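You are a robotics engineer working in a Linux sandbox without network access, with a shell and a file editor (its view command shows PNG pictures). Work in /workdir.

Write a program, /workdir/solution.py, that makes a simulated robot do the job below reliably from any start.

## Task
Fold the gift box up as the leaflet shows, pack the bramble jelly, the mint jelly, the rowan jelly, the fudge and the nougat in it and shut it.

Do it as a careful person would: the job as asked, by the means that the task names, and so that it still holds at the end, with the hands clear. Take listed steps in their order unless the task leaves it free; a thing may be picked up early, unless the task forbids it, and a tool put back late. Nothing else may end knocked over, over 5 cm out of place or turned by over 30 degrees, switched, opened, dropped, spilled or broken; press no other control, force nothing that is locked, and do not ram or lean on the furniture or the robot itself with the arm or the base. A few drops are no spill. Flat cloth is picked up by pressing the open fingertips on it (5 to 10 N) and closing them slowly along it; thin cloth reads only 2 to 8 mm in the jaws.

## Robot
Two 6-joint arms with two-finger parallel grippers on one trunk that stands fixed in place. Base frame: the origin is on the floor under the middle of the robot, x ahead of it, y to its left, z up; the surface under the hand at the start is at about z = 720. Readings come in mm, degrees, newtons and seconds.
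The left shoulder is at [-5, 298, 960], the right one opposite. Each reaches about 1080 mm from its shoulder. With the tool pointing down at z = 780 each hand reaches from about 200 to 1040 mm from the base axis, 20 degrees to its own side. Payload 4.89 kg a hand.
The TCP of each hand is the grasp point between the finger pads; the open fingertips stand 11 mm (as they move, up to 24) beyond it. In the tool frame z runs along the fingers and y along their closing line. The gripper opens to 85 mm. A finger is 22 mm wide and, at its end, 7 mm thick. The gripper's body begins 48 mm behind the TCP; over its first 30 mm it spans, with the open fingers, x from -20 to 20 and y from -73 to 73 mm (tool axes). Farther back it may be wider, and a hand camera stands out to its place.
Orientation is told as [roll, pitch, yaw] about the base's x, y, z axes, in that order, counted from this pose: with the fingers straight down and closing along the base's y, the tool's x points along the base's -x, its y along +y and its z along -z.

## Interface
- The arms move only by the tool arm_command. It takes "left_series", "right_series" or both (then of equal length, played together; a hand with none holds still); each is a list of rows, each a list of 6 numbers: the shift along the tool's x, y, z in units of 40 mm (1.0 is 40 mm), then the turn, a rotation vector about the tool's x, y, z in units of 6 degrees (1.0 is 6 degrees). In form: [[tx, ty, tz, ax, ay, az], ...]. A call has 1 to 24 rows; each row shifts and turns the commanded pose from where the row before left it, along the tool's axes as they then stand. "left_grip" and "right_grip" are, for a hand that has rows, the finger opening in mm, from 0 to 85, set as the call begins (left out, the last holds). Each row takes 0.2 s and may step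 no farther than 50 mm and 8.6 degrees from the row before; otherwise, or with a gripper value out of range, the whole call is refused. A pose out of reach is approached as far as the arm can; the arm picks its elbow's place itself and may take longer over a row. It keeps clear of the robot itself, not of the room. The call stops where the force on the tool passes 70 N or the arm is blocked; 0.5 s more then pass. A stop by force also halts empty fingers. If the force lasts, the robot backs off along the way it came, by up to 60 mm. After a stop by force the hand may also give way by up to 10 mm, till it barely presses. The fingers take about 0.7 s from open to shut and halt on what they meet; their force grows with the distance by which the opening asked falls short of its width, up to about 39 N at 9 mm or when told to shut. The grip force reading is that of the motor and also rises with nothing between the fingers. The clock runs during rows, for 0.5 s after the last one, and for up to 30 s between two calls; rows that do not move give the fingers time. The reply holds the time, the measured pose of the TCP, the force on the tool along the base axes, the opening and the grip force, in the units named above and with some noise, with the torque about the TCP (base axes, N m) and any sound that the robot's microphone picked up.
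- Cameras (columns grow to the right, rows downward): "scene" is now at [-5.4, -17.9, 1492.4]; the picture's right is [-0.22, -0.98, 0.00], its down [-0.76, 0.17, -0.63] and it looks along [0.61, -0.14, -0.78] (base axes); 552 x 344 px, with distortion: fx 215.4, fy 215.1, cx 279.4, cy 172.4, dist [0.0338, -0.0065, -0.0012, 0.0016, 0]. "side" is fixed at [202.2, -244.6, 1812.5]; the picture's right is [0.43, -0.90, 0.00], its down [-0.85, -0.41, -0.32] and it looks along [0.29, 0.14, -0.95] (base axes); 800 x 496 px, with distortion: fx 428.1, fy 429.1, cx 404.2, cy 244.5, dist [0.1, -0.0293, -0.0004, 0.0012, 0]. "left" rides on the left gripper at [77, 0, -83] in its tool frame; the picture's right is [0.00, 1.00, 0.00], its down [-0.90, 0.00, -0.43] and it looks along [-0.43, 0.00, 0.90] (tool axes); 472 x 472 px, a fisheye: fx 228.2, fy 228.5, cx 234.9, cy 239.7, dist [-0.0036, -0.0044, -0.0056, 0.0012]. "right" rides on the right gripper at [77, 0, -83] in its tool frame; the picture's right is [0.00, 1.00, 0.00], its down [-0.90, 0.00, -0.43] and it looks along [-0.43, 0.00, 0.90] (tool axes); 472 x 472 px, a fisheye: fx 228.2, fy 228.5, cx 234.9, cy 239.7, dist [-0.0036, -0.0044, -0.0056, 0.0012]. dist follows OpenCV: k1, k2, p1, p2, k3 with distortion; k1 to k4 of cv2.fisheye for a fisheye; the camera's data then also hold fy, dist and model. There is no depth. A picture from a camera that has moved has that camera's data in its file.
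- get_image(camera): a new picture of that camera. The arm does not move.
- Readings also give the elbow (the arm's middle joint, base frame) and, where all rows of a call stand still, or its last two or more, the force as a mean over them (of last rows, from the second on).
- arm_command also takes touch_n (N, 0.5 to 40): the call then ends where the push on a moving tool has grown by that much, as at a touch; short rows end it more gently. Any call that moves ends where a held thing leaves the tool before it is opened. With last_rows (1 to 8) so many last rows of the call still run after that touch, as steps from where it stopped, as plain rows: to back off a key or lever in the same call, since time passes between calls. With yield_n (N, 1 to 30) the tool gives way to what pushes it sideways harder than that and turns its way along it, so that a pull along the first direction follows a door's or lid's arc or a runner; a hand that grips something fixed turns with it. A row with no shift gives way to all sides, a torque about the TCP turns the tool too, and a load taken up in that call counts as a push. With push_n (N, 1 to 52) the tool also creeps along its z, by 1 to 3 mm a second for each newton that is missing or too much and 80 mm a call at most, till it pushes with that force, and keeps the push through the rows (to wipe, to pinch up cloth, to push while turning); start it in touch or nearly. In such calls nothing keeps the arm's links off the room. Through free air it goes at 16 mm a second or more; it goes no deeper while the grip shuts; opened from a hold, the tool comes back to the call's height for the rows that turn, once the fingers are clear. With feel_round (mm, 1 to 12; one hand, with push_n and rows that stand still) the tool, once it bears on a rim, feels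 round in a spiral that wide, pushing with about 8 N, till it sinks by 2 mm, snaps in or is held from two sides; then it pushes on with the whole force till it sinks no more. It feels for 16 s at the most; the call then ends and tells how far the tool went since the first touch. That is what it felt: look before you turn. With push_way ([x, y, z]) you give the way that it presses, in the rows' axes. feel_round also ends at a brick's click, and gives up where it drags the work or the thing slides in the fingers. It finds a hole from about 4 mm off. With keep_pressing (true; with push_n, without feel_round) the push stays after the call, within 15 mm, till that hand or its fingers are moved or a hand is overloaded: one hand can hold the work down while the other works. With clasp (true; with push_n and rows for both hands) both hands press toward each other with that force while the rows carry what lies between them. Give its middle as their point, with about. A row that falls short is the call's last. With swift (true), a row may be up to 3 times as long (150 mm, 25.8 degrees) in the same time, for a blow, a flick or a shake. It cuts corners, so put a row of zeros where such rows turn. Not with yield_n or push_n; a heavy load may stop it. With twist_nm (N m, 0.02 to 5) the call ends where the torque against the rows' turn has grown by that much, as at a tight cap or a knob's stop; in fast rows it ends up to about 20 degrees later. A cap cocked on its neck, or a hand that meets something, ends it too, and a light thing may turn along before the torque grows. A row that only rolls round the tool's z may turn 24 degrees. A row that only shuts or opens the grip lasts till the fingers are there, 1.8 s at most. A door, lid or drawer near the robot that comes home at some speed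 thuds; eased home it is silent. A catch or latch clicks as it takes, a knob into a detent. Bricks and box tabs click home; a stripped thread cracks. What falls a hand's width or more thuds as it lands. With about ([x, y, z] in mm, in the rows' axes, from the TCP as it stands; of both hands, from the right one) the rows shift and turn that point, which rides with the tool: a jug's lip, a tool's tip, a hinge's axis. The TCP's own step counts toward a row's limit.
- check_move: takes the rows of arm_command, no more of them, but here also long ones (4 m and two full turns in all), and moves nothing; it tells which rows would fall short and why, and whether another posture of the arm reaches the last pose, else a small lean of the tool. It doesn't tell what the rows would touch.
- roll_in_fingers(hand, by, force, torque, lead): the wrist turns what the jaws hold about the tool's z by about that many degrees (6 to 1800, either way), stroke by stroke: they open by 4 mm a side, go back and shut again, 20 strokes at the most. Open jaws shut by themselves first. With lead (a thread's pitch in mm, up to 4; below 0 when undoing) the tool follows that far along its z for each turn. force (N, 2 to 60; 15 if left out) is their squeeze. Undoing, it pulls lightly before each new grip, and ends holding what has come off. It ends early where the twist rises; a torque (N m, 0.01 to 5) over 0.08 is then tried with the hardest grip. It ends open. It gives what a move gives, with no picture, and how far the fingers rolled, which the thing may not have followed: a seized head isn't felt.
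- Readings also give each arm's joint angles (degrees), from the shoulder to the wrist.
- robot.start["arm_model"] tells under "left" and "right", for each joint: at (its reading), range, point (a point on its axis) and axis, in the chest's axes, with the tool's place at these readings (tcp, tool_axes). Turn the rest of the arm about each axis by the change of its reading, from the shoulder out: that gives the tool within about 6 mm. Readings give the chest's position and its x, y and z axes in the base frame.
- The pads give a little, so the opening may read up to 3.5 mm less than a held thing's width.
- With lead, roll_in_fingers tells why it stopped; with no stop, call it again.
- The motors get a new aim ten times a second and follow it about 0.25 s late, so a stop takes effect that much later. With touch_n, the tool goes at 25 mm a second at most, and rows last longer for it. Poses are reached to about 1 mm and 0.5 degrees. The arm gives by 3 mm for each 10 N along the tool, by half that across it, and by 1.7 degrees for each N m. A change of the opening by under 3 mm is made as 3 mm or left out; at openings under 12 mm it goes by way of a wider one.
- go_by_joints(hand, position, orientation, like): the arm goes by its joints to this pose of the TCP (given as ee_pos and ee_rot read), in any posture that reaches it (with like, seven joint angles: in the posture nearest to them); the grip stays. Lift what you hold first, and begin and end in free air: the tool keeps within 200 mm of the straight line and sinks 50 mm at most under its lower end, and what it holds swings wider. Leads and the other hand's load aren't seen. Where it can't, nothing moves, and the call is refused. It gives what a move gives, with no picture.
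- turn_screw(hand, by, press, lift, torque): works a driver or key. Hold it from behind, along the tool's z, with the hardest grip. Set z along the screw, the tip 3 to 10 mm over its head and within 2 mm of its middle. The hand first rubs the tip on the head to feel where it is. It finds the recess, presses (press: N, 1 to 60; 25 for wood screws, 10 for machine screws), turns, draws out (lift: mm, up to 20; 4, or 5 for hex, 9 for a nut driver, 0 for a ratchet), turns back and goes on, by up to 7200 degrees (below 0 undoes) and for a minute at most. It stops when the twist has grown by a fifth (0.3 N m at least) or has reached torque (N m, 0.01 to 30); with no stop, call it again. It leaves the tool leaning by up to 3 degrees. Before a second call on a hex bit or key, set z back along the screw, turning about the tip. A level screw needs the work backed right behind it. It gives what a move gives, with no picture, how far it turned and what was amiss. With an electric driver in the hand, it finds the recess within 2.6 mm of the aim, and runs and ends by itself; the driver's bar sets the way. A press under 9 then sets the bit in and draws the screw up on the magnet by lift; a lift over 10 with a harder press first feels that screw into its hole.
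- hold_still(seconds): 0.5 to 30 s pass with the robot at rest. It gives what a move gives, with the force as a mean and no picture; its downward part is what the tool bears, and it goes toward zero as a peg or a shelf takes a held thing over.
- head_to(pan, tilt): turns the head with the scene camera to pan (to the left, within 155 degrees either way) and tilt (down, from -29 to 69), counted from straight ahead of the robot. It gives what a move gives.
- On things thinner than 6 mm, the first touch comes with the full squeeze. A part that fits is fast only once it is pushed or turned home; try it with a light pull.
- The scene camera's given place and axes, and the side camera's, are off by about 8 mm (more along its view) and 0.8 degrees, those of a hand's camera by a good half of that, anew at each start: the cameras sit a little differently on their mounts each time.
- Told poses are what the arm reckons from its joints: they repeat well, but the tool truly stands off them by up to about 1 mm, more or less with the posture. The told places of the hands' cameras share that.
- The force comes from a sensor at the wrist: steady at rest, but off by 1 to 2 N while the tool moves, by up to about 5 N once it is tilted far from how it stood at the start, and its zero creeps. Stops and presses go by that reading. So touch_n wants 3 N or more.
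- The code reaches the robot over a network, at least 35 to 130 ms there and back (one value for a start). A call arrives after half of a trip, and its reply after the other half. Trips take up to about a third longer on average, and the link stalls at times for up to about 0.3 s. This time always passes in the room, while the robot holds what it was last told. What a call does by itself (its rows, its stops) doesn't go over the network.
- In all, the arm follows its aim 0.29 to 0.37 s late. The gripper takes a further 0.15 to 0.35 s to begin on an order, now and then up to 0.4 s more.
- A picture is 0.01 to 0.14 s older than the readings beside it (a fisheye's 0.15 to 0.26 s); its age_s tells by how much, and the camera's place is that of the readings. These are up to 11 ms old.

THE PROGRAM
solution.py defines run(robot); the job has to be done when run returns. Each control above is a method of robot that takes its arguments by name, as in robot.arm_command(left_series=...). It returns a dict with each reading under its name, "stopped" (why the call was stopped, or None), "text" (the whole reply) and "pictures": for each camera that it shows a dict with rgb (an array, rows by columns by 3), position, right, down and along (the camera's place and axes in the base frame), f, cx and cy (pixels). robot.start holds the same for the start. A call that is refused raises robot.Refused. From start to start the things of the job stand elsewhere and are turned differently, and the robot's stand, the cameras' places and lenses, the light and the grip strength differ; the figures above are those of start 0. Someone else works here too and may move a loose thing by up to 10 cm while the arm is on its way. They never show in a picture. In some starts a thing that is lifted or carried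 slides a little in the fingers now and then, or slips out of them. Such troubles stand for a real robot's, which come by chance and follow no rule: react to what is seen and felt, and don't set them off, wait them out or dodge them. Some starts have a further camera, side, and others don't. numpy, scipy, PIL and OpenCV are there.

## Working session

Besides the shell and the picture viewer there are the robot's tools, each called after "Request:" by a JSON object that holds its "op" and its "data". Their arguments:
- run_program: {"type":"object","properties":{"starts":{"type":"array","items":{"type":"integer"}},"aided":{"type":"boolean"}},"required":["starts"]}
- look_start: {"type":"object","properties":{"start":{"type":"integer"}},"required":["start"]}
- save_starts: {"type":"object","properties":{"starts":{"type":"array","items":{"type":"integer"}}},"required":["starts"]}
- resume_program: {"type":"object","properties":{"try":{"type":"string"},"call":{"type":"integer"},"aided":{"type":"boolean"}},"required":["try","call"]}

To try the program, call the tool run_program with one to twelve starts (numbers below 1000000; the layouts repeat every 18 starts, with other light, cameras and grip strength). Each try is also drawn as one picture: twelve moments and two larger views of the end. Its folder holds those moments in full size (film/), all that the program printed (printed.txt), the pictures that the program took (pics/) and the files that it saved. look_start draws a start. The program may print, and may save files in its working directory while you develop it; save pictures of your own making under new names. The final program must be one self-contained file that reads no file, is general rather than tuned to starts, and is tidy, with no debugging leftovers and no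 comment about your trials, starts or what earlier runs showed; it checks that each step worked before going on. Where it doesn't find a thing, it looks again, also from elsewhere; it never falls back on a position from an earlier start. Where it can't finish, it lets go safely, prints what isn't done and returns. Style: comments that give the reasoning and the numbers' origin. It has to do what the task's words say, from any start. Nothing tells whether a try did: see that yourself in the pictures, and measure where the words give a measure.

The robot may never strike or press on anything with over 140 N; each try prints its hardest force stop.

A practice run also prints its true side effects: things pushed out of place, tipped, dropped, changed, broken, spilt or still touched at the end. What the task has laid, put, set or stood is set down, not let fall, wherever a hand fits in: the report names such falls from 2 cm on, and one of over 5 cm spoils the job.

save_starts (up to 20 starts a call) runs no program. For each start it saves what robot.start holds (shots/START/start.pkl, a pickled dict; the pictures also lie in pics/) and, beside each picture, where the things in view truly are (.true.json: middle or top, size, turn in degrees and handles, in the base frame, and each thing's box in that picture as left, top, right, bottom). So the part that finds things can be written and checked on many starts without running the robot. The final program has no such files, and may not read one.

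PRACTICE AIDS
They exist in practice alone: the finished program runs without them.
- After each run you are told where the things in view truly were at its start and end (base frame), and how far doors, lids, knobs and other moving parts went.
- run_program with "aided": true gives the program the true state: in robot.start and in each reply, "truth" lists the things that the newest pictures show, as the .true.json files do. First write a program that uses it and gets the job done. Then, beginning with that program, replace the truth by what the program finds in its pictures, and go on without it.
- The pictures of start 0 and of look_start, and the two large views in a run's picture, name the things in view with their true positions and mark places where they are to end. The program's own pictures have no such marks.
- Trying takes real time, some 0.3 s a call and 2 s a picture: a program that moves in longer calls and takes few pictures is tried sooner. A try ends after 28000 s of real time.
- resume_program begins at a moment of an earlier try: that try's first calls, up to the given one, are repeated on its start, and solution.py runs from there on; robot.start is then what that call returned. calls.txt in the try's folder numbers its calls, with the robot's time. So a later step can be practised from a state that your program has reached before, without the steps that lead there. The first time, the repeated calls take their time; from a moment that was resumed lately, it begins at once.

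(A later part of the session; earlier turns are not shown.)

```bash
cd /workdir && cat src/c_vision.py src/d_find.py
```

```text
# ---------------------------------------------------------------- pictures

WOOD = np.float32([198, 146, 88])   # the table's usual colour; scaling it to this undoes light and colour cast


class View:
    """A hand camera's picture. The mount error (shift in mm, turn in degrees) is shared by all its views."""

    def __init__(self, hand, picture, mounts):
        self.hand, self.mounts, self.lens = hand, mounts, picture
        self.told = pose(picture['position'], Rotation.from_matrix(
            np.column_stack([picture[key] for key in ('right', 'down', 'along')])).as_matrix())
        rgb = picture['rgb'].astype(np.float32)
        hue, strength, value = np.moveaxis(cv2.cvtColor(rgb / 255, cv2.COLOR_RGB2HSV), -1, 0)
        wood = (hue > 23) & (hue < 45) & (strength > 0.4) & (value > 0.3)
        self.balanced = rgb * (WOOD / np.median(rgb[wood], axis=0)) if wood.sum() > 1000 else rgb
        # Green minus red is high on the card's faces and negative on wood, floor and cut edges.
        self.green = cv2.GaussianBlur(self.balanced[..., 1] - self.balanced[..., 0], (0, 0), 0.6)
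        self.light = self.balanced[..., :2].mean(axis=2)

    def frame(self):
        error = self.mounts[self.hand]
        return self.told @ pose(error[:3], cv2.Rodrigues(np.radians(error[3:]))[0])

    def eye(self):
        return self.frame()[:3, 3]

    def pixels(self, points):
        frame, lens = self.frame(), self.lens
        local = (points - frame[:3, 3]) @ frame[:3, :3]
        radius = np.maximum(np.hypot(local[..., 0], local[..., 1]), 1e-9)
        angle = np.arctan2(radius, local[..., 2])
        scale = angle * np.polyval([*lens['dist'][::-1], 1], np.minimum(angle, 1.5) ** 2) / radius
        return np.stack([lens['cx'] + lens['f'] * scale * local[..., 0],
                         lens['cy'] + lens['fy'] * scale * local[..., 1]], axis=-1)

    def shows(self, pixels):
        """Inside the picture and inside the lens's circle, which ends 1.08 rad off the axis."""
        off = np.hypot(pixels[..., 0] - self.lens['cx'], pixels[..., 1] - self.lens['cy'])
        size = np.array(self.green.shape[::-1])
        return (off < 1.05 * self.lens['f']) & np.all((pixels > 3) & (pixels < size - 4), axis=-1)

    @staticmethod
    def read(image, pixels):
        pixels = pixels.astype(np.float32)
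        return cv2.remap(image, pixels[..., 0], pixels[..., 1], cv2.INTER_LINEAR)


def on_panels(frames, panels, points):
    return np.einsum('nij,nj->ni', frames[panels, :3, :3], points) + frames[panels, :3, 3]


def visible_edges(view, box):
    """The model's edge points that should show as a step from green to not green in this view."""
    frames, eye = box.frames(), view.eye()
    local_eye = np.einsum('pji,pj->pi', frames[:, :3, :3], eye - frames[:, :3, 3])[EDGE_PANEL]
    points = np.column_stack([EDGE_POINT, np.where(local_eye[:, 2] > CARD / 2, CARD, 0)])
    normals = np.column_stack([EDGE_NORMAL, np.zeros(len(points))])
    tangents = np.column_stack([-EDGE_NORMAL[:, 1], EDGE_NORMAL[:, 0], np.zeros(len(points))])
    world = on_panels(frames, EDGE_PANEL, points)
    pixels = view.pixels(world)
    along = view.pixels(on_panels(frames, EDGE_PANEL, points + tangents)) - pixels
    out = view.pixels(on_panels(frames, EDGE_PANEL, points + normals)) - pixels
    across = along[:, ::-1] * (1, -1) / (np.linalg.norm(along, axis=1, keepdims=True) + 1e-9)
    across *= np.sign(np.sum(across * out, axis=1, keepdims=True))
    sight = local_eye - points
    distance = np.linalg.norm(sight, axis=1)
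    facing = np.sum(sight * normals, axis=1) / distance
    # A brown cut face shows against the green if it is a pixel wide; other edges need the table behind them.
    cut_shows = EDGE_CUT & (facing * CARD * view.lens['f'] / distance > 1) & (np.abs(sight[:, 2]) > 0.1 * distance)
    beside = on_panels(frames, EDGE_PANEL, points + 5 * normals)
    outline = np.isinf(box.first_hit(eye, beside, EDGE_PANEL)) & (np.abs(sight[:, 2]) > 0.25 * distance)
    unhidden = (1 - box.first_hit(eye, world, EDGE_PANEL)) * distance < 2
    keep = (cut_shows | outline) & unhidden & view.shows(pixels)
    return np.flatnonzero(keep), points[keep], pixels[keep], across[keep]


def match_edges(view, box, reach):
    """For each visible edge point, the step in the picture within reach pixels of it."""
    index, points, pixels, across = visible_edges(view, box)
    if not len(index):
        return index, points, pixels, across, np.zeros(0, bool), np.zeros(0, bool)
    offsets = np.arange(-reach - 3, reach + 3.1, 0.5)
    lines = pixels[:, None] + across[:, None] * offsets[:, None]
    green, light = view.read(view.green, lines), view.read(view.light, lines)
    fall = green[:, 4:-8] - green[:, 8:-4]
    # The black fingers also end the green; they stay dark beyond the step.
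    real = (green[:, 2:-10] > 0.12 * light[:, 2:-10]) & (light[:, 12:] > 0.62 * light[:, :-12])
    nearness = 1 - 0.3 * (offsets[6:-6] / reach) ** 2
    best = np.clip(np.argmax(fall * real * nearness, axis=1), 1, fall.shape[1] - 2)
    rows = np.arange(len(index))
    before, peak, after = (fall[rows, best + k] for k in (-1, 0, 1))
    found = real[rows, best] & (peak > 0.1 * light[rows, best]) & (peak >= before) & (peak >= after)
    offset = offsets[6 + best] + 0.25 * (after - before) / np.maximum(2 * peak - before - after, 1e-6)
    black = (light < 70) & (green < 0.25 * light)   # the wood's light is 172; shaded card is dark but stays green
    covered = black[:, len(offsets) // 2 - 5] | black[:, len(offsets) // 2 + 5]
    return index, points, pixels + across * offset[:, None], across, found, covered & ~found


def fit_box(views, box, spreads, reaches=(10, 5, 3, 2), mount_spread=None):
    """Move the model onto the pictures' edges by robust Gauss-Newton steps.

    spreads names the values to fit and how far each may be off. With mount_spread the cameras'
    mounts are fitted as well. Returns the box, and for each panel the number of its edge points
    that lie on a step in the pictures and the number that should.
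    """
    prior, box, mounts = box, Box(box), views[0].mounts
    unknowns = [(box, key, prior[key], spread) for key, spread in spreads.items()]
    if mount_spread is not None:
        unknowns += [(mounts[hand], i, 0, mount_spread[i]) for hand in mounts for i in range(6)]
    stiffness = np.array([1 / spread for *_, spread in unknowns])
    for reach in reaches:
        matches = [match_edges(view, box, reach) for view in views]

        def misses():
            frames = box.frames()
            return np.concatenate([
                np.sum((view.pixels(on_panels(frames, EDGE_PANEL[index], points)) - seen) * across, axis=1)
                for view, (index, points, seen, across, _, _) in zip(views, matches)])

        index, found, covered = (np.concatenate([match[k] for match in matches]) for k in (0, 4, 5))
        # Creases are rounded, so they tell less than cuts; neighbouring points share their errors.
        trust = found * np.where(EDGE_CUT[index], 0.7, 0.3)
        for _ in range(3):
            miss, slopes = misses(), []
            for store, key, _, _ in unknowns:
                store[key] += 0.05
                slopes.append((misses() - miss) / 0.05)
                store[key] -= 0.05
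            weight = trust / np.sqrt(1 + (miss / (0.25 * reach)) ** 2)
            drift = np.array([store[key] - centre for store, key, centre, _ in unknowns])
            change = np.linalg.lstsq(np.vstack([np.array(slopes).T * weight[:, None], np.diag(stiffness)]),
                                     -np.concatenate([miss * weight, drift * stiffness]), rcond=None)[0]
            for (store, key, _, _), amount in zip(unknowns, change):
                store[key] += amount
    good = found & (np.abs(misses()) < 1.5)
    return box, {name: (int(np.sum(good[EDGE_PANEL[index] == i])), int(np.sum(~covered[EDGE_PANEL[index] == i])))
                 for i, name in enumerate(PANELS)}


# ---------------------------------------------------------------- finding things

class Item:
    """A thing to pack: a jar (white disc in a coloured lid) or a carton (coloured band, cream ends)."""

    def __init__(self, name, colour, is_jar):
        self.name, self.colour, self.is_jar = name, colour, is_jar
        self.length, self.width, self.height = (43, 43, 42) if is_jar else (70, 42, 24)
        self.radius = 21.5 if is_jar else 41
        self.place, self.yaw = None, 0.


def colour_masks(rgb):
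    """Colour classes, by hue, saturation and value as measured once the wood is balanced to WOOD."""
    hue, strength, value = np.moveaxis(cv2.cvtColor(rgb / np.float32(255), cv2.COLOR_RGB2HSV), -1, 0)

    def band(low, high, least):
        return ((hue - low) % 360 < (high - low) % 360) & (strength > least) & (value > 0.22)

    return {'wood': band(25, 40, 0.42), 'card': band(116, 165, 0.22), 'pale': (strength < 0.3) & (value > 0.62),
            'red': band(345, 21, 0.38), 'purple': band(260, 345, 0.2), 'lime': band(62, 114, 0.25),
            'blue': band(200, 245, 0.2), 'seen': (value > 0.3) & ((strength > 0.25) | (value > 0.62))}


class Grid:
    """A map of a level plane; rows run along the base's x, columns along its y."""

    def __init__(self, low, high, cell):
        self.low, self.cell = np.array(low, float), cell
        self.points = np.stack(np.meshgrid(*(np.arange(a, b + 0.1, cell) for a, b in zip(low, high)),
                                           indexing='ij'), axis=-1).astype(float)

    def masks(self, view, height):
        pixels = view.pixels(np.dstack([self.points, np.full(self.points.shape[:2], height)]))
        return colour_masks(view.read(view.balanced, pixels) * view.shows(pixels)[..., None])

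    def read(self, image, points):
        cells = np.moveaxis((np.asarray(points, float)[..., :2] - self.low) / self.cell, -1, 0)
        return ndimage.map_coordinates(image, cells.reshape(2, -1), order=1, mode='nearest').reshape(cells.shape[1:])


def table_grid(cell):
    """All that the arms can reach in front of the robot, with a border."""
    return Grid((300, -800), (1250, 800), cell)


def stencil(size, cell, yaw):
    """Coordinates of a square of cells in a frame that is turned by yaw about its middle."""
    grid = Grid((-size, -size), (size, size), cell)
    return grid.points @ turn(Z, yaw)[:2, :2]


def mean_under(mask, shape):
    return cv2.filter2D(mask.astype(np.float32), -1, shape.astype(np.float32) / shape.sum(),
                        borderType=cv2.BORDER_CONSTANT)


def search_box(views, box, yaws):
    """The box's place to about 6 mm: its outline, as each camera would see it, slid over the card's colour."""
    grid, half = table_grid(6), 80
    votes = [2. * masks['card'] - masks['seen'] for masks in (grid.masks(view, box['z']) for view in views)]
    best = 0, None
    for yaw in yaws:
        turned = box.but({'yaw': float(yaw)})
        outlines = [carry(frame, np.insert(panel.outline, 2, 0, axis=1))
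                    for frame, panel in zip(turned.frames(), PANELS.values())]
        score = 0
        for view, vote in zip(views, votes):
            eye, inside = view.eye(), np.zeros((2 * half + 1,) * 2, np.uint8)
            for points in outlines:
                cast = eye + (points - eye) * ((eye[2] - box['z']) / np.maximum(eye[2] - points[:, 2:], 30))
                cells = (cast[:, :2] - (box['x'], box['y'])) / grid.cell + half
                cv2.fillPoly(inside, [cells[:, ::-1].round().astype(np.int32)], 1)
            border = cv2.dilate(inside, np.ones((7, 7), np.uint8)) - inside
            score = score + (mean_under(vote, inside) - mean_under(vote, border)) / len(views)
        if score.max() > best[0]:
            x, y = grid.points.reshape(-1, 2)[score.argmax()]
            best = score.max(), turned.but({'x': x, 'y': y})
    return best[1] if best[0] > 0.7 else None   # a perfect match that all views show scores 2


def scan_crease(views, box, name, angles):
    """The box with that crease at the angle where its panels' edges find the most steps in the pictures."""
    def carried(panel):
        return panel == name or panel is not None and carried(PANELS[panel].parent)

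    moving = np.array([carried(panel) for panel in PANELS])

    def score(angle):
        total = 0
        for view in views:
            index, _, _, _, found, covered = match_edges(view, box.but({name: angle}), 2.5)
            total += np.sum(np.where(found, 1, np.where(covered, 0, -0.5))[moving[EDGE_PANEL[index]]])
        return total

    return box.but({name: float(max(angles, key=score))})


def match_item(item, view, grid, floor_z, yaws):
    """The best match of the item's top: score from 0 to 1, place and yaw."""
    masks, best = grid.masks(view, floor_z + item.height), (0, None, 0)
    if masks[item.colour].sum() * grid.cell ** 2 < 150:
        return best
    for yaw in [0] if item.is_jar else yaws:
        u, v = np.abs(np.moveaxis(stencil(48, grid.cell, yaw), -1, 0))
        if item.is_jar:
            reach = np.hypot(u, v)
            pale, coloured, around = reach < 16, (reach > 17) & (reach < 21.5), (reach > 17) & (reach < 27)
        else:
            pale, coloured = (u > 21) & (u < 35) & (v < 21), (u < 20) & (v < 21)
            around = (u < 41) & (v < 27) & ((u > 36) | (v > 22))
        score = mean_under(masks[item.colour], coloured) * mean_under(masks['pale'], pale) * (
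            1 - mean_under(masks['pale'], around))
        if score.max() > best[0]:
            best = float(score.max()), grid.points.reshape(-1, 2)[score.argmax()], float(yaw)
    return best


def find_item(item, views, floor_z):
    """Score, place and yaw of the item from the view that shows it best, or None."""
    found = []
    for view in views:
        score, place, yaw = match_item(item, view, table_grid(3), floor_z, range(0, 180, 15))
        if score > 0.1:
            score, place, yaw = match_item(item, view, Grid(place - 60, place + 60, 1), floor_z,
                                           np.arange(yaw - 12, yaw + 13, 2))
            found.append((score, place, yaw))
    best = max(found, key=lambda match: match[0], default=None)
    return best if best and best[0] > 0.3 else None


class Table:
    """The table's near edge, and how far each spot lies from the things that stand on it for good."""

    def __init__(self, views, box, items):
        self.grid = grid = table_grid(4)
        free = np.zeros(grid.points.shape[:2], bool)
        for view in views:
            free |= ndimage.binary_opening(grid.masks(view, box['z'])['wood'], iterations=2)
        columns = free[:, free.sum(axis=0) * grid.cell > 200]
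        if not columns.size:
            raise Trouble('the table is not in sight')
        depth = ndimage.uniform_filter1d(columns.astype(float), 9, axis=0)
        self.edge = grid.low[0] + grid.cell * np.median(np.argmax(depth > 0.5, axis=0))
        free |= blank_distance(box, grid.points) < 12
        for item in items:
            # What an item hides from the cameras is table too.
            free |= np.linalg.norm(grid.points - item.place, axis=-1) < item.radius + 12
        free |= grid.points[..., 0] < self.edge + 12
        taken = ndimage.binary_opening(~free, iterations=6)
        self.room = ndimage.distance_transform_edt(~taken) * grid.cell

    def clearance(self, points):
        return self.grid.read(self.room, points)


def blank_distance(box, points):
    """How far points lie outside the rectangle round the flat blank."""
    local = (np.asarray(points)[..., :2] - (box['x'], box['y'])) @ turn(Z, box['yaw'])[:2, :2]
    low, high = (-SIDE_X - SIDE_HEIGHT, INNER_Y - WALL_HEIGHT), (SIDE_X + SIDE_HEIGHT, FLAP_Y + FLAP_HEIGHT)
    return np.linalg.norm(local - np.clip(local, low, high), axis=-1)
```

```bash
cd /workdir && cat src/e_arms.py src/f_look.py
```

```text
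# ---------------------------------------------------------------- the arms

FINGER = 11        # half the width of a finger
GIVE = np.array([0.33, 0.33, 0.45])   # mm that a pressing arm yields per newton, along the base's axes


def tip_length(opening):
    """How far the fingertips stand beyond the TCP: they swing on 57 mm links, 24.3 mm out when shut."""
    return math.sqrt(57.15 ** 2 - (opening / 2 - 6.5) ** 2) - 32.5


def tool_axes(pointing, closing):
    z = unit(pointing)
    y = unit(closing - z * np.dot(closing, z))
    return np.column_stack([np.cross(y, z), y, z])


def tool_at(frame, point, axes, part=(0, 0, tip_length(0))):
    """The TCP's pose that puts a part of the tool on a point, both point and axes given in a frame."""
    result = frame @ pose(np.asarray(point, float) - axes @ part, axes)
    # In a mirrored frame the same gripper results with its two fingers swapped.
    result[:3, 1] *= np.sign(np.linalg.det(frame))
    return result


class Arms:
    """Moves along absolute poses. The robot takes only relative rows, so its commanded pose is tracked here."""

    def __init__(self, robot):
        self.robot, self.reply = robot, robot.start
        self.aim = {hand: self.pose(hand) for hand in HANDS}
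        self.holding = set()   # hands that press on the work and must go on doing so after a stop
        self.clicks = 0

    def pose(self, hand):
        axes = Rotation.from_euler('xyz', self.reply[f'{hand}_ee_rot'], degrees=True).as_matrix() @ DOWN
        return pose(self.reply[f'{hand}_ee_pos'], axes)

    def force(self, hand):
        return np.array(self.reply[f'{hand}_ft_force'])

    def opening(self, hand):
        return self.reply[f'{hand}_grip_width']

    def note(self, reply):
        self.reply = reply
        self.clicks += sum(line.count('click') for line in reply['text'].split('\n') if line.startswith('heard'))

    def wait(self, seconds):
        self.note(self.robot.hold_still(seconds=seconds))

    def rows(self, hand, poses):
        steps = [step_between(a, b) for a, b in zip([self.aim[hand]] + poses, poses)]
        return [[*map(float, shift / 40), *map(float, spin / 6)] for shift, spin in steps]

    def reaches(self, hand, *poses):
        text = self.robot.check_move(**{f'{hand}_series': self.rows(hand, list(poses))})['text']
        return 'fall short' not in text

    def move(self, paths, grips=None, step=40, spin=8, loaded=False, **options):
        """Take hands through lists of poses together. False if a touch, or the loss of a load, ended it."""
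        count = max(map(len, paths.values()))
        corners = {hand: [self.aim[hand], *path] + [path[-1]] * (count - len(path)) for hand, path in paths.items()}
        dense = {hand: [] for hand in paths}
        for i in range(count):
            sizes = [np.linalg.norm(step_between(*path[i:i + 2]), axis=1) / (step, spin) for path in corners.values()]
            parts = max(1, math.ceil(np.max(sizes)))
            for hand, path in corners.items():
                dense[hand] += [blend(path[i], path[i + 1], (j + 1) / parts) for j in range(parts)]
        options.update({f'{hand}_grip': round(float(width), 1) for hand, width in (grips or {}).items()})
        done, total = 0, len(dense[hand])
        while done < total:
            chunk = {hand: path[done:done + 24] for hand, path in dense.items()}
            series = {f'{hand}_series': self.rows(hand, path) for hand, path in chunk.items()}
            self.note(self.robot.arm_command(**series, **options))
            self.aim.update({hand: path[-1] for hand, path in chunk.items()})
            stop = self.reply['stopped']
            if 'out of reach' in self.reply['text']:
                self.aim.update({hand: self.pose(hand) for hand in (HANDS if stop else paths)})
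                raise Trouble('a pose was out of reach')
            if not stop:
                done += 24
                continue
            # A stop sets both commanded poses to the measured ones, which takes a holding hand's push away.
            pushes = {hand: [self.aim[hand]] for hand in self.holding - set(paths)}
            self.aim = {hand: self.pose(hand) for hand in HANDS}
            if 'passed its limit' in stop or 'blocked' in stop:
                raise Trouble(stop)
            if pushes:
                self.move(pushes, step=5)
            if loaded or 'left the tool' not in stop:
                return False
            # A panel that springs off a finger counts as a lost load; go on from the nearest row ahead.
            row = int(re.search(r'row (\d+)', stop).group(1))
            done += max(row - 2, 0)
        return True

    def go(self, hand, *poses, grip=None, **options):
        return self.move({hand: poses}, None if grip is None else {hand: grip}, **options)

    def grip(self, hand, opening):
        """The fingers start up to 0.75 s late and take 0.7 s; three still rows and the call's end cover most."""
        self.go(hand, *[self.aim[hand]] * 3, grip=opening)
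        self.wait(0.5)

    def rise(self, hand, height, **options):
        self.holding.discard(hand)
        here = self.pose(hand)
        self.go(hand, shifted(here, 3 * Z), shifted(here, height * Z), **options)

    def lower(self, hand, goal, **options):
        """Go down through what should be free air."""
        if not self.go(hand, goal, step=10, touch_n=7, **options):
            raise Trouble('a hand met something on its way down')

    def press(self, hand, touching, force):
        """Press with shut fingers, which first meet the work at that pose, and keep pressing."""
        self.go(hand, shifted(touching, 70 * Z), grip=0)
        self.lower(hand, shifted(touching, 7 * Z))
        rest = self.force(hand)
        self.go(hand, shifted(touching, -GIVE * force * Z), step=3)
        for _ in range(4):
            # Sideways forces are evened out too, so that all of the friction is left for holding.
            missing = force * Z - (self.force(hand) - rest)
            if np.abs(missing).max() < 2.5:
                break
            self.go(hand, shifted(self.aim[hand], -0.9 * GIVE * missing), step=3)
        if (self.force(hand) - rest)[2] < force / 2:
            raise Trouble('the holding hand found nothing to press on')
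        self.holding.add(hand)


# ---------------------------------------------------------------- keeping track of the scene

PLACE_SPREAD = {'x': 15, 'y': 15, 'yaw': 4}
MOUNT_SPREAD = (5, 5, 5, 0.6, 0.6, 0.6)   # the stated error of a hand camera's mount
REACH = 900        # from an arm's first axis to a tool that points down; the arm's model gives 927 at full stretch
SIGN = {'left': 1, 'right': -1}


class Scene:
    """What the hand cameras have shown: the box, the items and the table."""

    def __init__(self, arms):
        self.arms = arms
        self.mounts = {hand: np.zeros(6) for hand in HANDS}
        self.items = [Item('bramble jelly', 'purple', True), Item('mint jelly', 'lime', True),
                      Item('rowan jelly', 'red', True), Item('fudge', 'red', False), Item('nougat', 'blue', False)]
        self.box = self.table = None
        self.calibration = []

    def look(self, *hands):
        self.arms.wait(0.5)   # pictures are up to 0.26 s old, and the arm lags by 0.37 s
        return [View(hand, self.arms.robot.get_image(camera=hand)['pictures'][hand], self.mounts)
                for hand in hands or HANDS]

    def look_from(self, x, y, apart, z, yaw=0, tilt=0):
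        """Both hands look from mirrored poses to either side of (x, y)."""
        self.arms.move({hand: [pose((x, y + sign * apart, z), turn(Y, tilt) @ turn(Z, sign * yaw) @ DOWN)]
                        for hand, sign in SIGN.items()}, dict.fromkeys(HANDS, 85))
        return self.look()

    def survey(self):
        """Find the blank, the items and the table, and calibrate both cameras on the blank's outline."""
        level = 720   # the stated height, to be refined by sight and then by touch
        views = []
        for where in ((620, 0, 420, level + 300, 0, -20), (640, 0, 150, level + 300, 0, -15),
                      (740, 0, 380, level + 330, 0, 0), (560, 0, 250, level + 330, 0, 0)):
            views += self.look_from(*where)
            if len(views) >= 4:
                self.box = search_box(views[-4:], Box(x=700, y=0, z=level, yaw=0), range(-180, 180, 3))
                self.spot_items(views, self.items)
                if self.box and all(item.place is not None for item in self.items):
                    break
        if not self.box:
            raise Trouble('the blank is not in sight')
        # Turning and tilting the hands tells a shifted camera from a shifted blank.
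        x, y = np.clip(carry(self.box.frame(), (0, 75, 0))[:2], (550, -60), (720, 60))
        near = []
        for dx, apart, height, yaw, tilt in ((-90, 150, 180, 0, -25), (0, 130, 160, -85, 0), (40, 130, 140, 0, 15),
                                             (-20, 170, 160, 75, 0), (-30, 170, 210, 0, 0)):
            near += self.look_from(x + dx, y, apart, level + height, yaw, tilt)
        self.calibration = near
        self.calibrate(5)
        self.spot_items(views + near[-2:], self.items)
        self.table = Table(views + near, self.box, [item for item in self.items if item.place is not None])

    def calibrate(self, z_spread):
        box, support = fit_box(self.calibration, self.box, {**PLACE_SPREAD, 'z': z_spread}, (12, 8, 4, 3, 2, 2),
                               MOUNT_SPREAD)
        if share(support) < 0.5:
            raise Trouble('the blank does not keep to its outline')
        self.box = box

    def spot_items(self, views, items):
        for item in items:
            match = find_item(item, views, self.box['z'] if self.box else 720)
            if match:
                _, item.place, item.yaw = match

    def follow(self, views, expected=None):
        """Bring the box up to date. Creases given an expected angle are searched for; the rest barely move."""
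        expected = expected or {}
        start = self.box.but(expected)
        spreads = {**PLACE_SPREAD, **{name: 3 for name in CREASES if start[name] > 3}, **dict.fromkeys(expected, 6)}
        for lost in (False, True):
            box = lost and search_box(views, start, start['yaw'] + np.arange(-45, 46, 3)) or start
            box, _ = fit_box(views, box, PLACE_SPREAD, (10, 5))
            for name in expected:
                box = scan_crease(views, box, name, range(0, 125, 4))
            box, support = fit_box(views, box, spreads, (4, 3, 2))
            if share(support) > 0.4:
                self.box = box
                return support
        raise Trouble('the box does not look as it should')


def share(support):
    seen, due = np.sum(list(support.values()), axis=0)
    return seen / max(due, 30)
```

```bash
cd /workdir && cat src/g_fold.py src/h_pack.py
```

```text
# ---------------------------------------------------------------- folding

def outer_face(angle, distance):
    """A point on a folding panel's outer face, as (outward from its crease, up from the table)."""
    cos, sin = heading(angle)
    return np.array([distance * cos + CARD / 2 * sin, CARD / 2 + distance * sin - CARD / 2 * cos])


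def on_inner_wall(front, total, distance):
    """A point on the inner wall while it rolls over; the narrow wall top takes 0.6 of the bend between them."""
    top = front + min(0.6 * (total - front), 90)
    return WALL_HEIGHT * heading(front) + TOP_WIDTH * heading(top) + outer_face(total, distance)


class Tips:
    """Poses for two fingertips side by side along a crease, whose frame has x outward and z up."""

    def __init__(self, frame, opening, camera_outward=True):
        self.frame, self.opening, self.side = frame, opening, 1 if camera_outward else -1

    def __call__(self, first, second=None, lean=0, up=0, face=1):
        """Put the fingers' inward face (face -1: outward, 0: middle), up from their ends, at these (x, z)."""
        first, second = np.array(first, float), np.array(first if second is None else second, float)
        dx, dz = second - first
        apart = self.opening + 4.8   # between the middles of the two tips
        closing = -self.side * unit((dx, math.sqrt(max(apart ** 2 - dx ** 2 - dz ** 2, 1)), dz))
        cos, sin = heading(lean)
        pointing = np.array([-sin, 0, -cos])
        axes = tool_axes(pointing - closing * (pointing @ closing), closing)
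        x, z = (first + second) / 2
        return tool_at(self.frame, (x, 0, z), axes, (-FINGER * self.side * face, 0, tip_length(self.opening) - up))

    def shut(self):
        return Tips(self.frame, 0, self.side > 0)


class Folder:
    """Folds the creases. One hand pins the blank to the table while the other works.

    The working frame is the box's own, mirrored if need be so that x leads away from the robot.
    A crease yields at about 240 N mm and springs back to 0.65 * (angle - 12) after being held
    for 8 s, so each panel is folded well past square.
    """

    DWELL = 8

    def __init__(self, arms, scene):
        self.arms, self.scene = arms, scene
        self.mirror = 1 if heading(scene.box['yaw'])[0] > 0 else -1
        self.front_hand, self.lid_hand = ('right', 'left')[::self.mirror]

    def frame(self, x=0, y=0, facing=0):
        return self.scene.box.frame() @ np.diag([self.mirror, 1., 1., 1.]) @ pose((x, y, 0), turn(Z, facing))

    def named(self, sx, part):
        return ('left ' if sx * self.mirror < 0 else 'right ') + part

    def overview(self, expected=None):
        """Both hands let go, draw back to their own ends of the box and look at it."""
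        arms = self.arms
        arms.holding.clear()
        top = self.scene.box['z'] + 170
        arms.move({hand: [shifted(arms.pose(hand), max(top - arms.pose(hand)[2, 3], 0) * Z)] for hand in HANDS})
        arms.move({self.front_hand: [tool_at(self.frame(), (-20, -130, 170), DOWN)],
                   self.lid_hand: [tool_at(self.frame(), (-20, 200, 170), DOWN)]}, dict.fromkeys(HANDS, 85))
        views = self.scene.look()
        arms.aim = {hand: arms.pose(hand) for hand in HANDS}
        self.scene.follow(views, expected)
        return views

    def pin(self, hand, y, lean, force=25):
        """Pin the blank on its middle line, leaning toward this hand's own end to leave the other one room."""
        axes = turn(X, lean if hand == self.front_hand else -lean) @ DOWN
        self.arms.press(hand, tool_at(self.frame(), (0, y, CARD + 1.5), axes), force)

    def get_under(self, hand, tips, edge, push=7, overhang=0):
        """Get two fingertips under a cut edge that lies flat on the table, that far from its crease.

        The first finger pushes into the edge and lifts it by friction; the second slides in below
        before the first lets go and joins it.
        """
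        arms = self.arms
        outward = tips.frame[:3, 0]
        out = edge + 6 + overhang
        arms.go(hand, tips((out, 90), (out + 5, 90)), grip=tips.opening)
        arms.lower(hand, tips((out, 6), (out + 5, 7)))
        rest = arms.force(hand)
        for _ in range(4):
            arms.go(hand, tips((edge + 5, -2), (edge + 10, 0)), step=3)
            excess = (arms.force(hand) - rest)[2] - 3.5
            if abs(excess) < 2:
                break
            tips.frame = shifted(tips.frame, GIVE * excess * Z)
        for _ in range(3):
            arms.go(hand, *[tips((edge - push, -2), (edge - push + 9, 0))] * 2, step=2)
            if (arms.force(hand) - rest) @ outward > 8:
                break
            tips.frame = shifted(tips.frame, -3 * outward)
        x = edge - push
        arms.go(hand, tips((x - 0.5, 10), (x + 9, 1)), tips((x - 0.5, 10), (x - 1.5, 1.5)), step=2)
        arms.go(hand, tips((x + 9, 10), (x - 1.5, 2)), tips((x + 9, 2), (x - 1.5, 2)), tips((x, 2)), step=3)

    @staticmethod
    def behind(tips, edge, angle):
        """The fingers behind a rising panel, overlapping its edge by about 9 mm."""
        if angle >= 90:
            return tips(outer_face(angle, edge - 9))
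        inset, drop = np.interp(angle, (0, 50, 85), (6, 5, 0)), np.interp(angle, (60, 90), (6, 9))
        return tips(outer_face(angle, edge - inset) - (0, drop))

    def fold_panel(self, hand, name, tips, edge, furthest, least):
        """Crease a short panel so that it stays up, and check that it does."""
        arms, scene = self.arms, self.scene
        start = scene.box[name]
        if start < 35:
            self.get_under(hand, tips, edge)
            arms.go(hand, *[self.behind(tips, edge, angle) for angle in np.r_[15:50:3, 50:101:5]])
        else:
            arms.go(hand, tips((edge + 6, 90)), grip=tips.opening)
            arms.lower(hand, tips((edge + 6, 15)))
            arms.go(hand, *[self.behind(tips, edge, angle) for angle in np.linspace(start - 10, 100, 10)])
        # Past square the load is along the fingers, which an open finger can't bear.
        arms.go(hand, *[tips(outer_face(angle, edge - 7)) for angle in np.linspace(100, furthest, 12)], grip=0)
        arms.wait(self.DWELL)
        arms.go(hand, *[tips(outer_face(angle, edge - 7)) for angle in np.linspace(furthest, 62, 12)])
        arms.go(hand, shifted(arms.aim[hand], 90 * Z), grip=tips.opening)
        scene.follow(scene.look(), {name: 82})
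        if scene.box[name] < least:
            raise Trouble(f'the {name} does not stay up')

    def sides(self):
        todo = [sx for sx in (-1, 1) if self.scene.box[self.named(sx, 'side')] < 68]
        if todo:
            self.pin(self.lid_hand, 45, 35)
        for sx in todo:
            # 140 asked gives 134, beyond which the straight ears would meet the base.
            tips = Tips(self.frame(sx * SIDE_X, -15, 90 - 90 * sx), 50, sx < 0)
            self.fold_panel(self.front_hand, self.named(sx, 'side'), tips, SIDE_HEIGHT, 139, 68)

    def fold_ear(self, hand, sx, sy):
        """Sweep an ear in about its upright crease with shut fingers."""
        arms, scene, frame = self.arms, self.scene, self.frame()
        name = self.named(sx, 'front ear' if sy < 0 else 'back ear')
        # A back ear that overhangs the back wall's crease would block it, so these go further.
        height, furthest = 20, 138 if sy < 0 else 150
        crease = np.array([sx * (SIDE_X + 5), sy * EAR_Y])   # the side leans out by 5 mm at the finger's height
        # The fingers' narrow edge faces the ear at the end of the sweep; the camera stays on the robot's side.
        axes = turn(Z, -45 * sx * sy) @ DOWN

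        def at(angle, z=height, gap=0):
            cos, sin = heading(angle)
            stand_off = CARD / 2 + gap + np.abs(heading(angle - 135)) @ (FINGER, 14)
            place = crease + 40 * np.array([-sx * sin, sy * cos]) + stand_off * np.array([sx * cos, sy * sin])
            return tool_at(frame, (*place, z), axes)

        arms.go(hand, shifted(arms.aim[hand], max(frame[2, 3] + 115 - arms.aim[hand][2, 3], 0) * Z),
                at(0, 90, 18), grip=0)
        arms.lower(hand, at(0, gap=18))
        arms.go(hand, *[at(angle) for angle in np.linspace(0, furthest, 16)], step=8)
        arms.wait(self.DWELL)
        arms.go(hand, *[at(angle) for angle in np.linspace(furthest, 65, 8)], at(65, 100))
        scene.follow(scene.look(), {name: 82})
        if scene.box[name] < 68:
            raise Trouble(f'the {name} does not stay in')

    def ears(self, sy):
        worker, holder = (self.front_hand, self.lid_hand)[::-sy]
        todo = [sx for sx in (-1, 1) if self.scene.box[self.named(sx, 'front ear' if sy < 0 else 'back ear')] < 68]
        if todo:
            self.pin(holder, -40 * sy, 35, 15)
        for sx in todo:
            self.fold_ear(worker, sx, sy)

    def ramp_up(self, hand, tips, edge, lean):
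        """Raise a long panel to 40 degrees on leaning fingers; upright ones would buckle its creases."""
        self.arms.go(hand, tips((edge - 6, 10), up=8), tips((edge - 6, 14), lean=lean / 2, up=10),
                     tips((edge - 5, 25), lean=lean, up=12), tips((edge - 6, 31), lean=lean, up=20), step=3, spin=4)
        first = math.degrees(math.asin(36 / edge))
        self.arms.go(hand, *[tips(outer_face(angle, edge - 3), lean=lean, up=20) for angle in np.arange(first, 41, 3)])

    def roll_front_wall(self):
        """Raise the front wall and crease its two upper folds with shut fingers."""
        arms, scene, hand = self.arms, self.scene, self.front_hand
        edge = WALL_HEIGHT + TOP_WIDTH + INNER_HEIGHT
        tips = Tips(self.frame(0, FRONT_Y, -90), 46)   # both fingers fit between the tabs
        self.get_under(hand, tips, edge)
        self.ramp_up(hand, tips, edge, 30)
        arms.go(hand, *[tips(outer_face(angle, edge - np.interp(angle, (42, 60), (3, 12))),
                             lean=np.interp(angle, (60, 95), (30, 0)), up=np.interp(angle, (42, 60), (20, 0)))
                        for angle in np.r_[42:97:3]])
        # The wall has pushed the ears square, and its upper creases bend a little under the fingers.
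        scene.box.update({'left front ear': 89, 'right front ear': 89, 'wall top': 7, 'inner wall': 6})
        scene.follow(scene.look(), {'front wall': 88})
        if scene.box['front wall'] < 65:
            raise Trouble('the front wall did not come up')
        finger = Tips(self.frame(0, FRONT_Y, -90), 0)

        def on_edge(front, total):
            if total <= 180:
                return finger(on_inner_wall(front, total, 50) - (0, 2), face=0)
            return finger(on_inner_wall(front, total, 39) - (0, 2.5), face=-1)

        arms.go(hand, *[finger(on_inner_wall(93, total, 45)) for total in (110, 115, 120, 125)], on_edge(94, 140),
                grip=0, step=6)
        # Pushing on the inner wall's end holds the front wall back. Past square it would jam the ears.
        arms.go(hand, *[on_edge(front, total) for front, total in zip(np.linspace(94, 76, 5), np.linspace(140, 148, 5))],
                *[on_edge(np.interp(total, (180, 215), (75, 82)), total) for total in range(155, 216, 5)])
        arms.wait(self.DWELL)
        arms.go(hand, *[on_edge(82, total) for total in (205, 195, 185)],
                *[finger(point, face=0) for point in ((-20, 56), (-2, 57), (5, 62), (15, 75), (25, 100))], step=5)
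        arms.go(hand, finger((25, 140), face=0))

    def pinch_front_wall(self):
        """Squeeze the inner wall down against the front wall, so that its tabs stand over their slots."""
        arms, hand, frame = self.arms, self.front_hand, self.frame(-22, FRONT_Y, -90)

        def jaws(outer, inner):
            span = np.array([inner[0] - outer[0], 0, inner[1] - outer[1]])
            opening = np.linalg.norm(span)
            axes = tool_axes((-span[2], 0, span[0]), span)
            x, z = (np.asarray(outer) + inner) / 2
            return tool_at(frame, (x, 0, z), axes, (0, 0, tip_length(opening))), opening

        def leaning(outer):
            return jaws(outer, outer + 73 * heading(120))[0]

        # The outer finger stands the wall up again. The jaws then shut in short steps, since they
        # and the arm don't start together, and the inner finger has to land on the inner wall's face.
        arms.go(hand, leaning((85, 75)), grip=73)
        arms.go(hand, leaning((40, 32)), leaning((5, 32)), step=10)
        stages = [((5, 32), (5, 32) + opening * heading(angle)) for opening, angle in ((66, 123), (59, 128), (53, 135))]
        for total in range(180, 261, 10):
            inner = on_inner_wall(np.interp(total, (205, 230), (83, 89)), total, np.interp(total, (180, 200), (36, 40)))
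            height = min(32, inner[1] - np.interp(total, (200, 240), (10, 0)))
            stages.append(((np.interp(total, (205, 230), (5, 1.5)), height), inner))
        for outer, inner in stages:
            goal, opening = jaws(outer, inner)
            arms.go(hand, goal, goal, grip=opening)
        # The tabs now scrape over the base, which takes the full squeeze for about 10 s.
        arms.go(hand, jaws((1.5, 17), (-7.5, 17))[0], grip=0)

    def seat_front_wall(self):
        """The other hand presses the pinched wall's top down till the tabs are home; they click at 15 N."""
        arms, hand = self.arms, self.lid_hand
        finger = Tips(self.frame(72, FRONT_Y, 90), 0)
        arms.rise(hand, 125)
        for sway in (-2, 2) * 8:
            if arms.opening(self.front_hand) < 10.5:   # three layers of card read 9.2
                break
            arms.go(self.front_hand, *[shifted(arms.aim[self.front_hand], sway * Z)] * 8)
        arms.press(hand, finger((TOP_WIDTH, WALL_HEIGHT + 6), lean=30, face=0), 32)
        arms.grip(self.front_hand, 40)
        arms.rise(hand, 30)
        arms.go(hand, finger((130, 150), lean=30, face=0))
        arms.rise(self.front_hand, 100)

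    def front_wall(self):
        arms = self.arms
        self.pin(self.lid_hand, 45, 25)
        self.roll_front_wall()
        arms.clicks = 0
        self.pinch_front_wall()
        self.seat_front_wall()
        if not arms.clicks:
            raise Trouble('the tabs of the front wall did not click')
        self.scene.box.update({name: 90 for name in CREASES if 'front' in name or 'side' in name},
                              **{'wall top': 92, 'inner wall': 87})

    def swing_lid_up(self, edge):
        """Raise the back wall, and the lid with it, up to the ears. Returns the fingers' poses."""
        tips = Tips(self.frame(0, BACK_Y, 90), 50, False)
        self.get_under(self.lid_hand, tips, edge, 6, 15 * (self.scene.box['flap'] > 35))
        self.ramp_up(self.lid_hand, tips, edge, 40)
        self.arms.go(self.lid_hand, *[tips(outer_face(angle, edge - np.interp(angle, (45, 60), (3, 25))), lean=40,
                                           up=np.interp(angle, (45, 60), (20, 0))) for angle in range(42, 100, 4)])
        return tips

    def back_wall(self):
        """Crease the back wall. Only the shut lid can hold it up, so it is laid back for the next steps."""
        arms, scene, hand = self.arms, self.scene, self.lid_hand
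        arms.press(self.front_hand, Tips(self.frame(0, -35, -90), 0)((0, CARD), lean=20, face=-1), 25)
        if scene.box['back wall'] < 25:
            edge = FLAP_Y + FLAP_HEIGHT - BACK_Y
            tips = self.swing_lid_up(edge)
            arms.go(hand, *[tips(outer_face(angle, edge - 25), lean=40) for angle in range(95, 39, -5)],
                    tips((edge + 10, 150), lean=40))
            scene.follow(scene.look(), {'back wall': 40})
            if scene.box['back wall'] < 25:
                raise Trouble('the back wall did not come up')
        self.lay_lid_back()

    def lay_lid_back(self):
        """Push the lid down on the table again, while the other hand holds the tray."""
        arms, hand = self.arms, self.lid_hand
        finger = Tips(self.frame(0, BACK_Y, 90), 0, False)
        arms.go(hand, finger((280, 270)), finger((70, 270), face=0), grip=0)
        arms.go(hand, *[finger(135 * heading(angle) + (0, CARD), face=0) for angle in range(60, -1, -5)])
        arms.wait(self.DWELL)
        self.scene.box.update({'back wall': 0, 'lid': 0})

    def wings_and_flap(self):
        """They are creased while the lid lies flat, since it then has the table to back it."""
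        box, hand = self.scene.box, self.lid_hand
        todo = [sx for sx in (-1, 1) if box[self.named(sx, 'wing')] < 70]
        if todo or box['flap'] < 68:
            self.pin(self.front_hand, 175, 25)
        for sx in todo:
            tips = Tips(self.frame(sx * WING_X, 240, 90 - 90 * sx), 44, sx < 0)
            self.fold_panel(hand, self.named(sx, 'wing'), tips, WING_HEIGHT - 1, 140, 70)
        if box['flap'] < 68:
            self.fold_panel(hand, 'flap', Tips(self.frame(0, FLAP_Y, 90), 50), FLAP_HEIGHT, 135, 68)

    def shut_lid(self):
        """Swing the lid over, with the other hand steering the flap in behind the front wall."""
        arms, scene, hand, helper = self.arms, self.scene, self.lid_hand, self.front_hand
        front = Tips(self.frame(0, FRONT_Y, -90), 0)
        arms.press(helper, front((-TOP_WIDTH / 2, WALL_HEIGHT + CARD), lean=20, face=-1), 25)
        self.swing_lid_up(FLAP_Y - BACK_Y + CARD / 2)
        scene.box.update({'lid': 11})
        scene.follow(scene.look(), {'back wall': 88})
        if scene.box['back wall'] < 70:
            raise Trouble('the lid did not come up')
        back = Tips(self.frame(0, BACK_Y, 90), 0, False)

        def on_lid(total):
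            return back((0, WALL_HEIGHT) + outer_face(total, 138), lean=np.interp(total, (100, 170), (40, 15)))

        def on_flap(total, inward=13):
            # Lower than 66 the leaning fingers would meet the front wall.
            crease = CARD / 2 + WALL_HEIGHT + (FLAP_Y - LID_Y) * heading(total)[1]
            return front((-inward, max(crease - 28, 66)), lean=35)

        arms.go(hand, *[on_lid(total) for total in range(105, 136, 5)], grip=0)
        arms.rise(helper, 8)
        arms.go(helper, on_flap(158, -35))
        arms.go(hand, *[on_lid(total) for total in (142, 148, 153, 158)])
        arms.go(helper, on_flap(158), step=5)
        totals = range(159, 170)
        if not arms.move({hand: [on_lid(total) for total in totals], helper: [on_flap(total) for total in totals]},
                         touch_n=12):
            raise Trouble('the lid met something')
        arms.go(helper, on_flap(169, -40))
        arms.go(hand, *[on_lid(total) for total in np.arange(170, 184.1, 0.5)], touch_n=15)
        arms.wait(self.DWELL)
        arms.go(hand, shifted(arms.aim[hand], 25 * Z), step=2)

# ---------------------------------------------------------------- moving things

class Mover:
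    """Carries the items, and slides the blank."""

    CARRY = 75   # an item's foot is carried this high: over the walls (54) and the jars (42)

    def __init__(self, arms, scene):
        self.arms, self.scene = arms, scene

    def slide_blank(self, goal, hands):
        """Drag the blank under two fingertips, which slip a little, so look again after each stretch."""
        arms, scene = self.arms, self.scene
        for hand, y in zip(hands, (-30, 220)):
            arms.press(hand, tool_at(np.eye(4), carry(scene.box.frame(), (0, y, CARD)), DOWN), 10)
        scene.box['z'] = np.mean([arms.pose(hand)[2, 3] for hand in HANDS]) - tip_length(0) - CARD
        goal = goal.but({'z': scene.box['z']})
        scene.calibrate(0.2)
        scene.follow(scene.look())
        for _ in range(12):
            here = scene.box.frame()
            shift, spin = np.linalg.norm(step_between(here, goal.frame()), axis=1)
            if shift < 7 and spin < 1.5:
                return
            there = blend(here, goal.frame(), min(1, 70 / shift, 12 / spin)) @ np.linalg.inv(here)
            paths = {}
            for hand in HANDS:
                way = carry(there, arms.pose(hand)[:3, 3]) - arms.pose(hand)[:3, 3]
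                # The arm must first bend by 2 mm to pull the blank along.
                paths[hand] = [pose((*(arms.pose(hand)[:3, 3] + way + 2.5 * unit(way))[:2], arms.aim[hand][2, 3]),
                                    arms.aim[hand][:3, :3])]
            arms.move(paths, step=8)
            moved = there @ here
            scene.box = scene.box.but({'x': moved[0, 3], 'y': moved[1, 3],
                                       'yaw': math.degrees(math.atan2(moved[1, 0], moved[0, 0]))})
            scene.follow(scene.look())
        raise Trouble('the blank does not slide')
```

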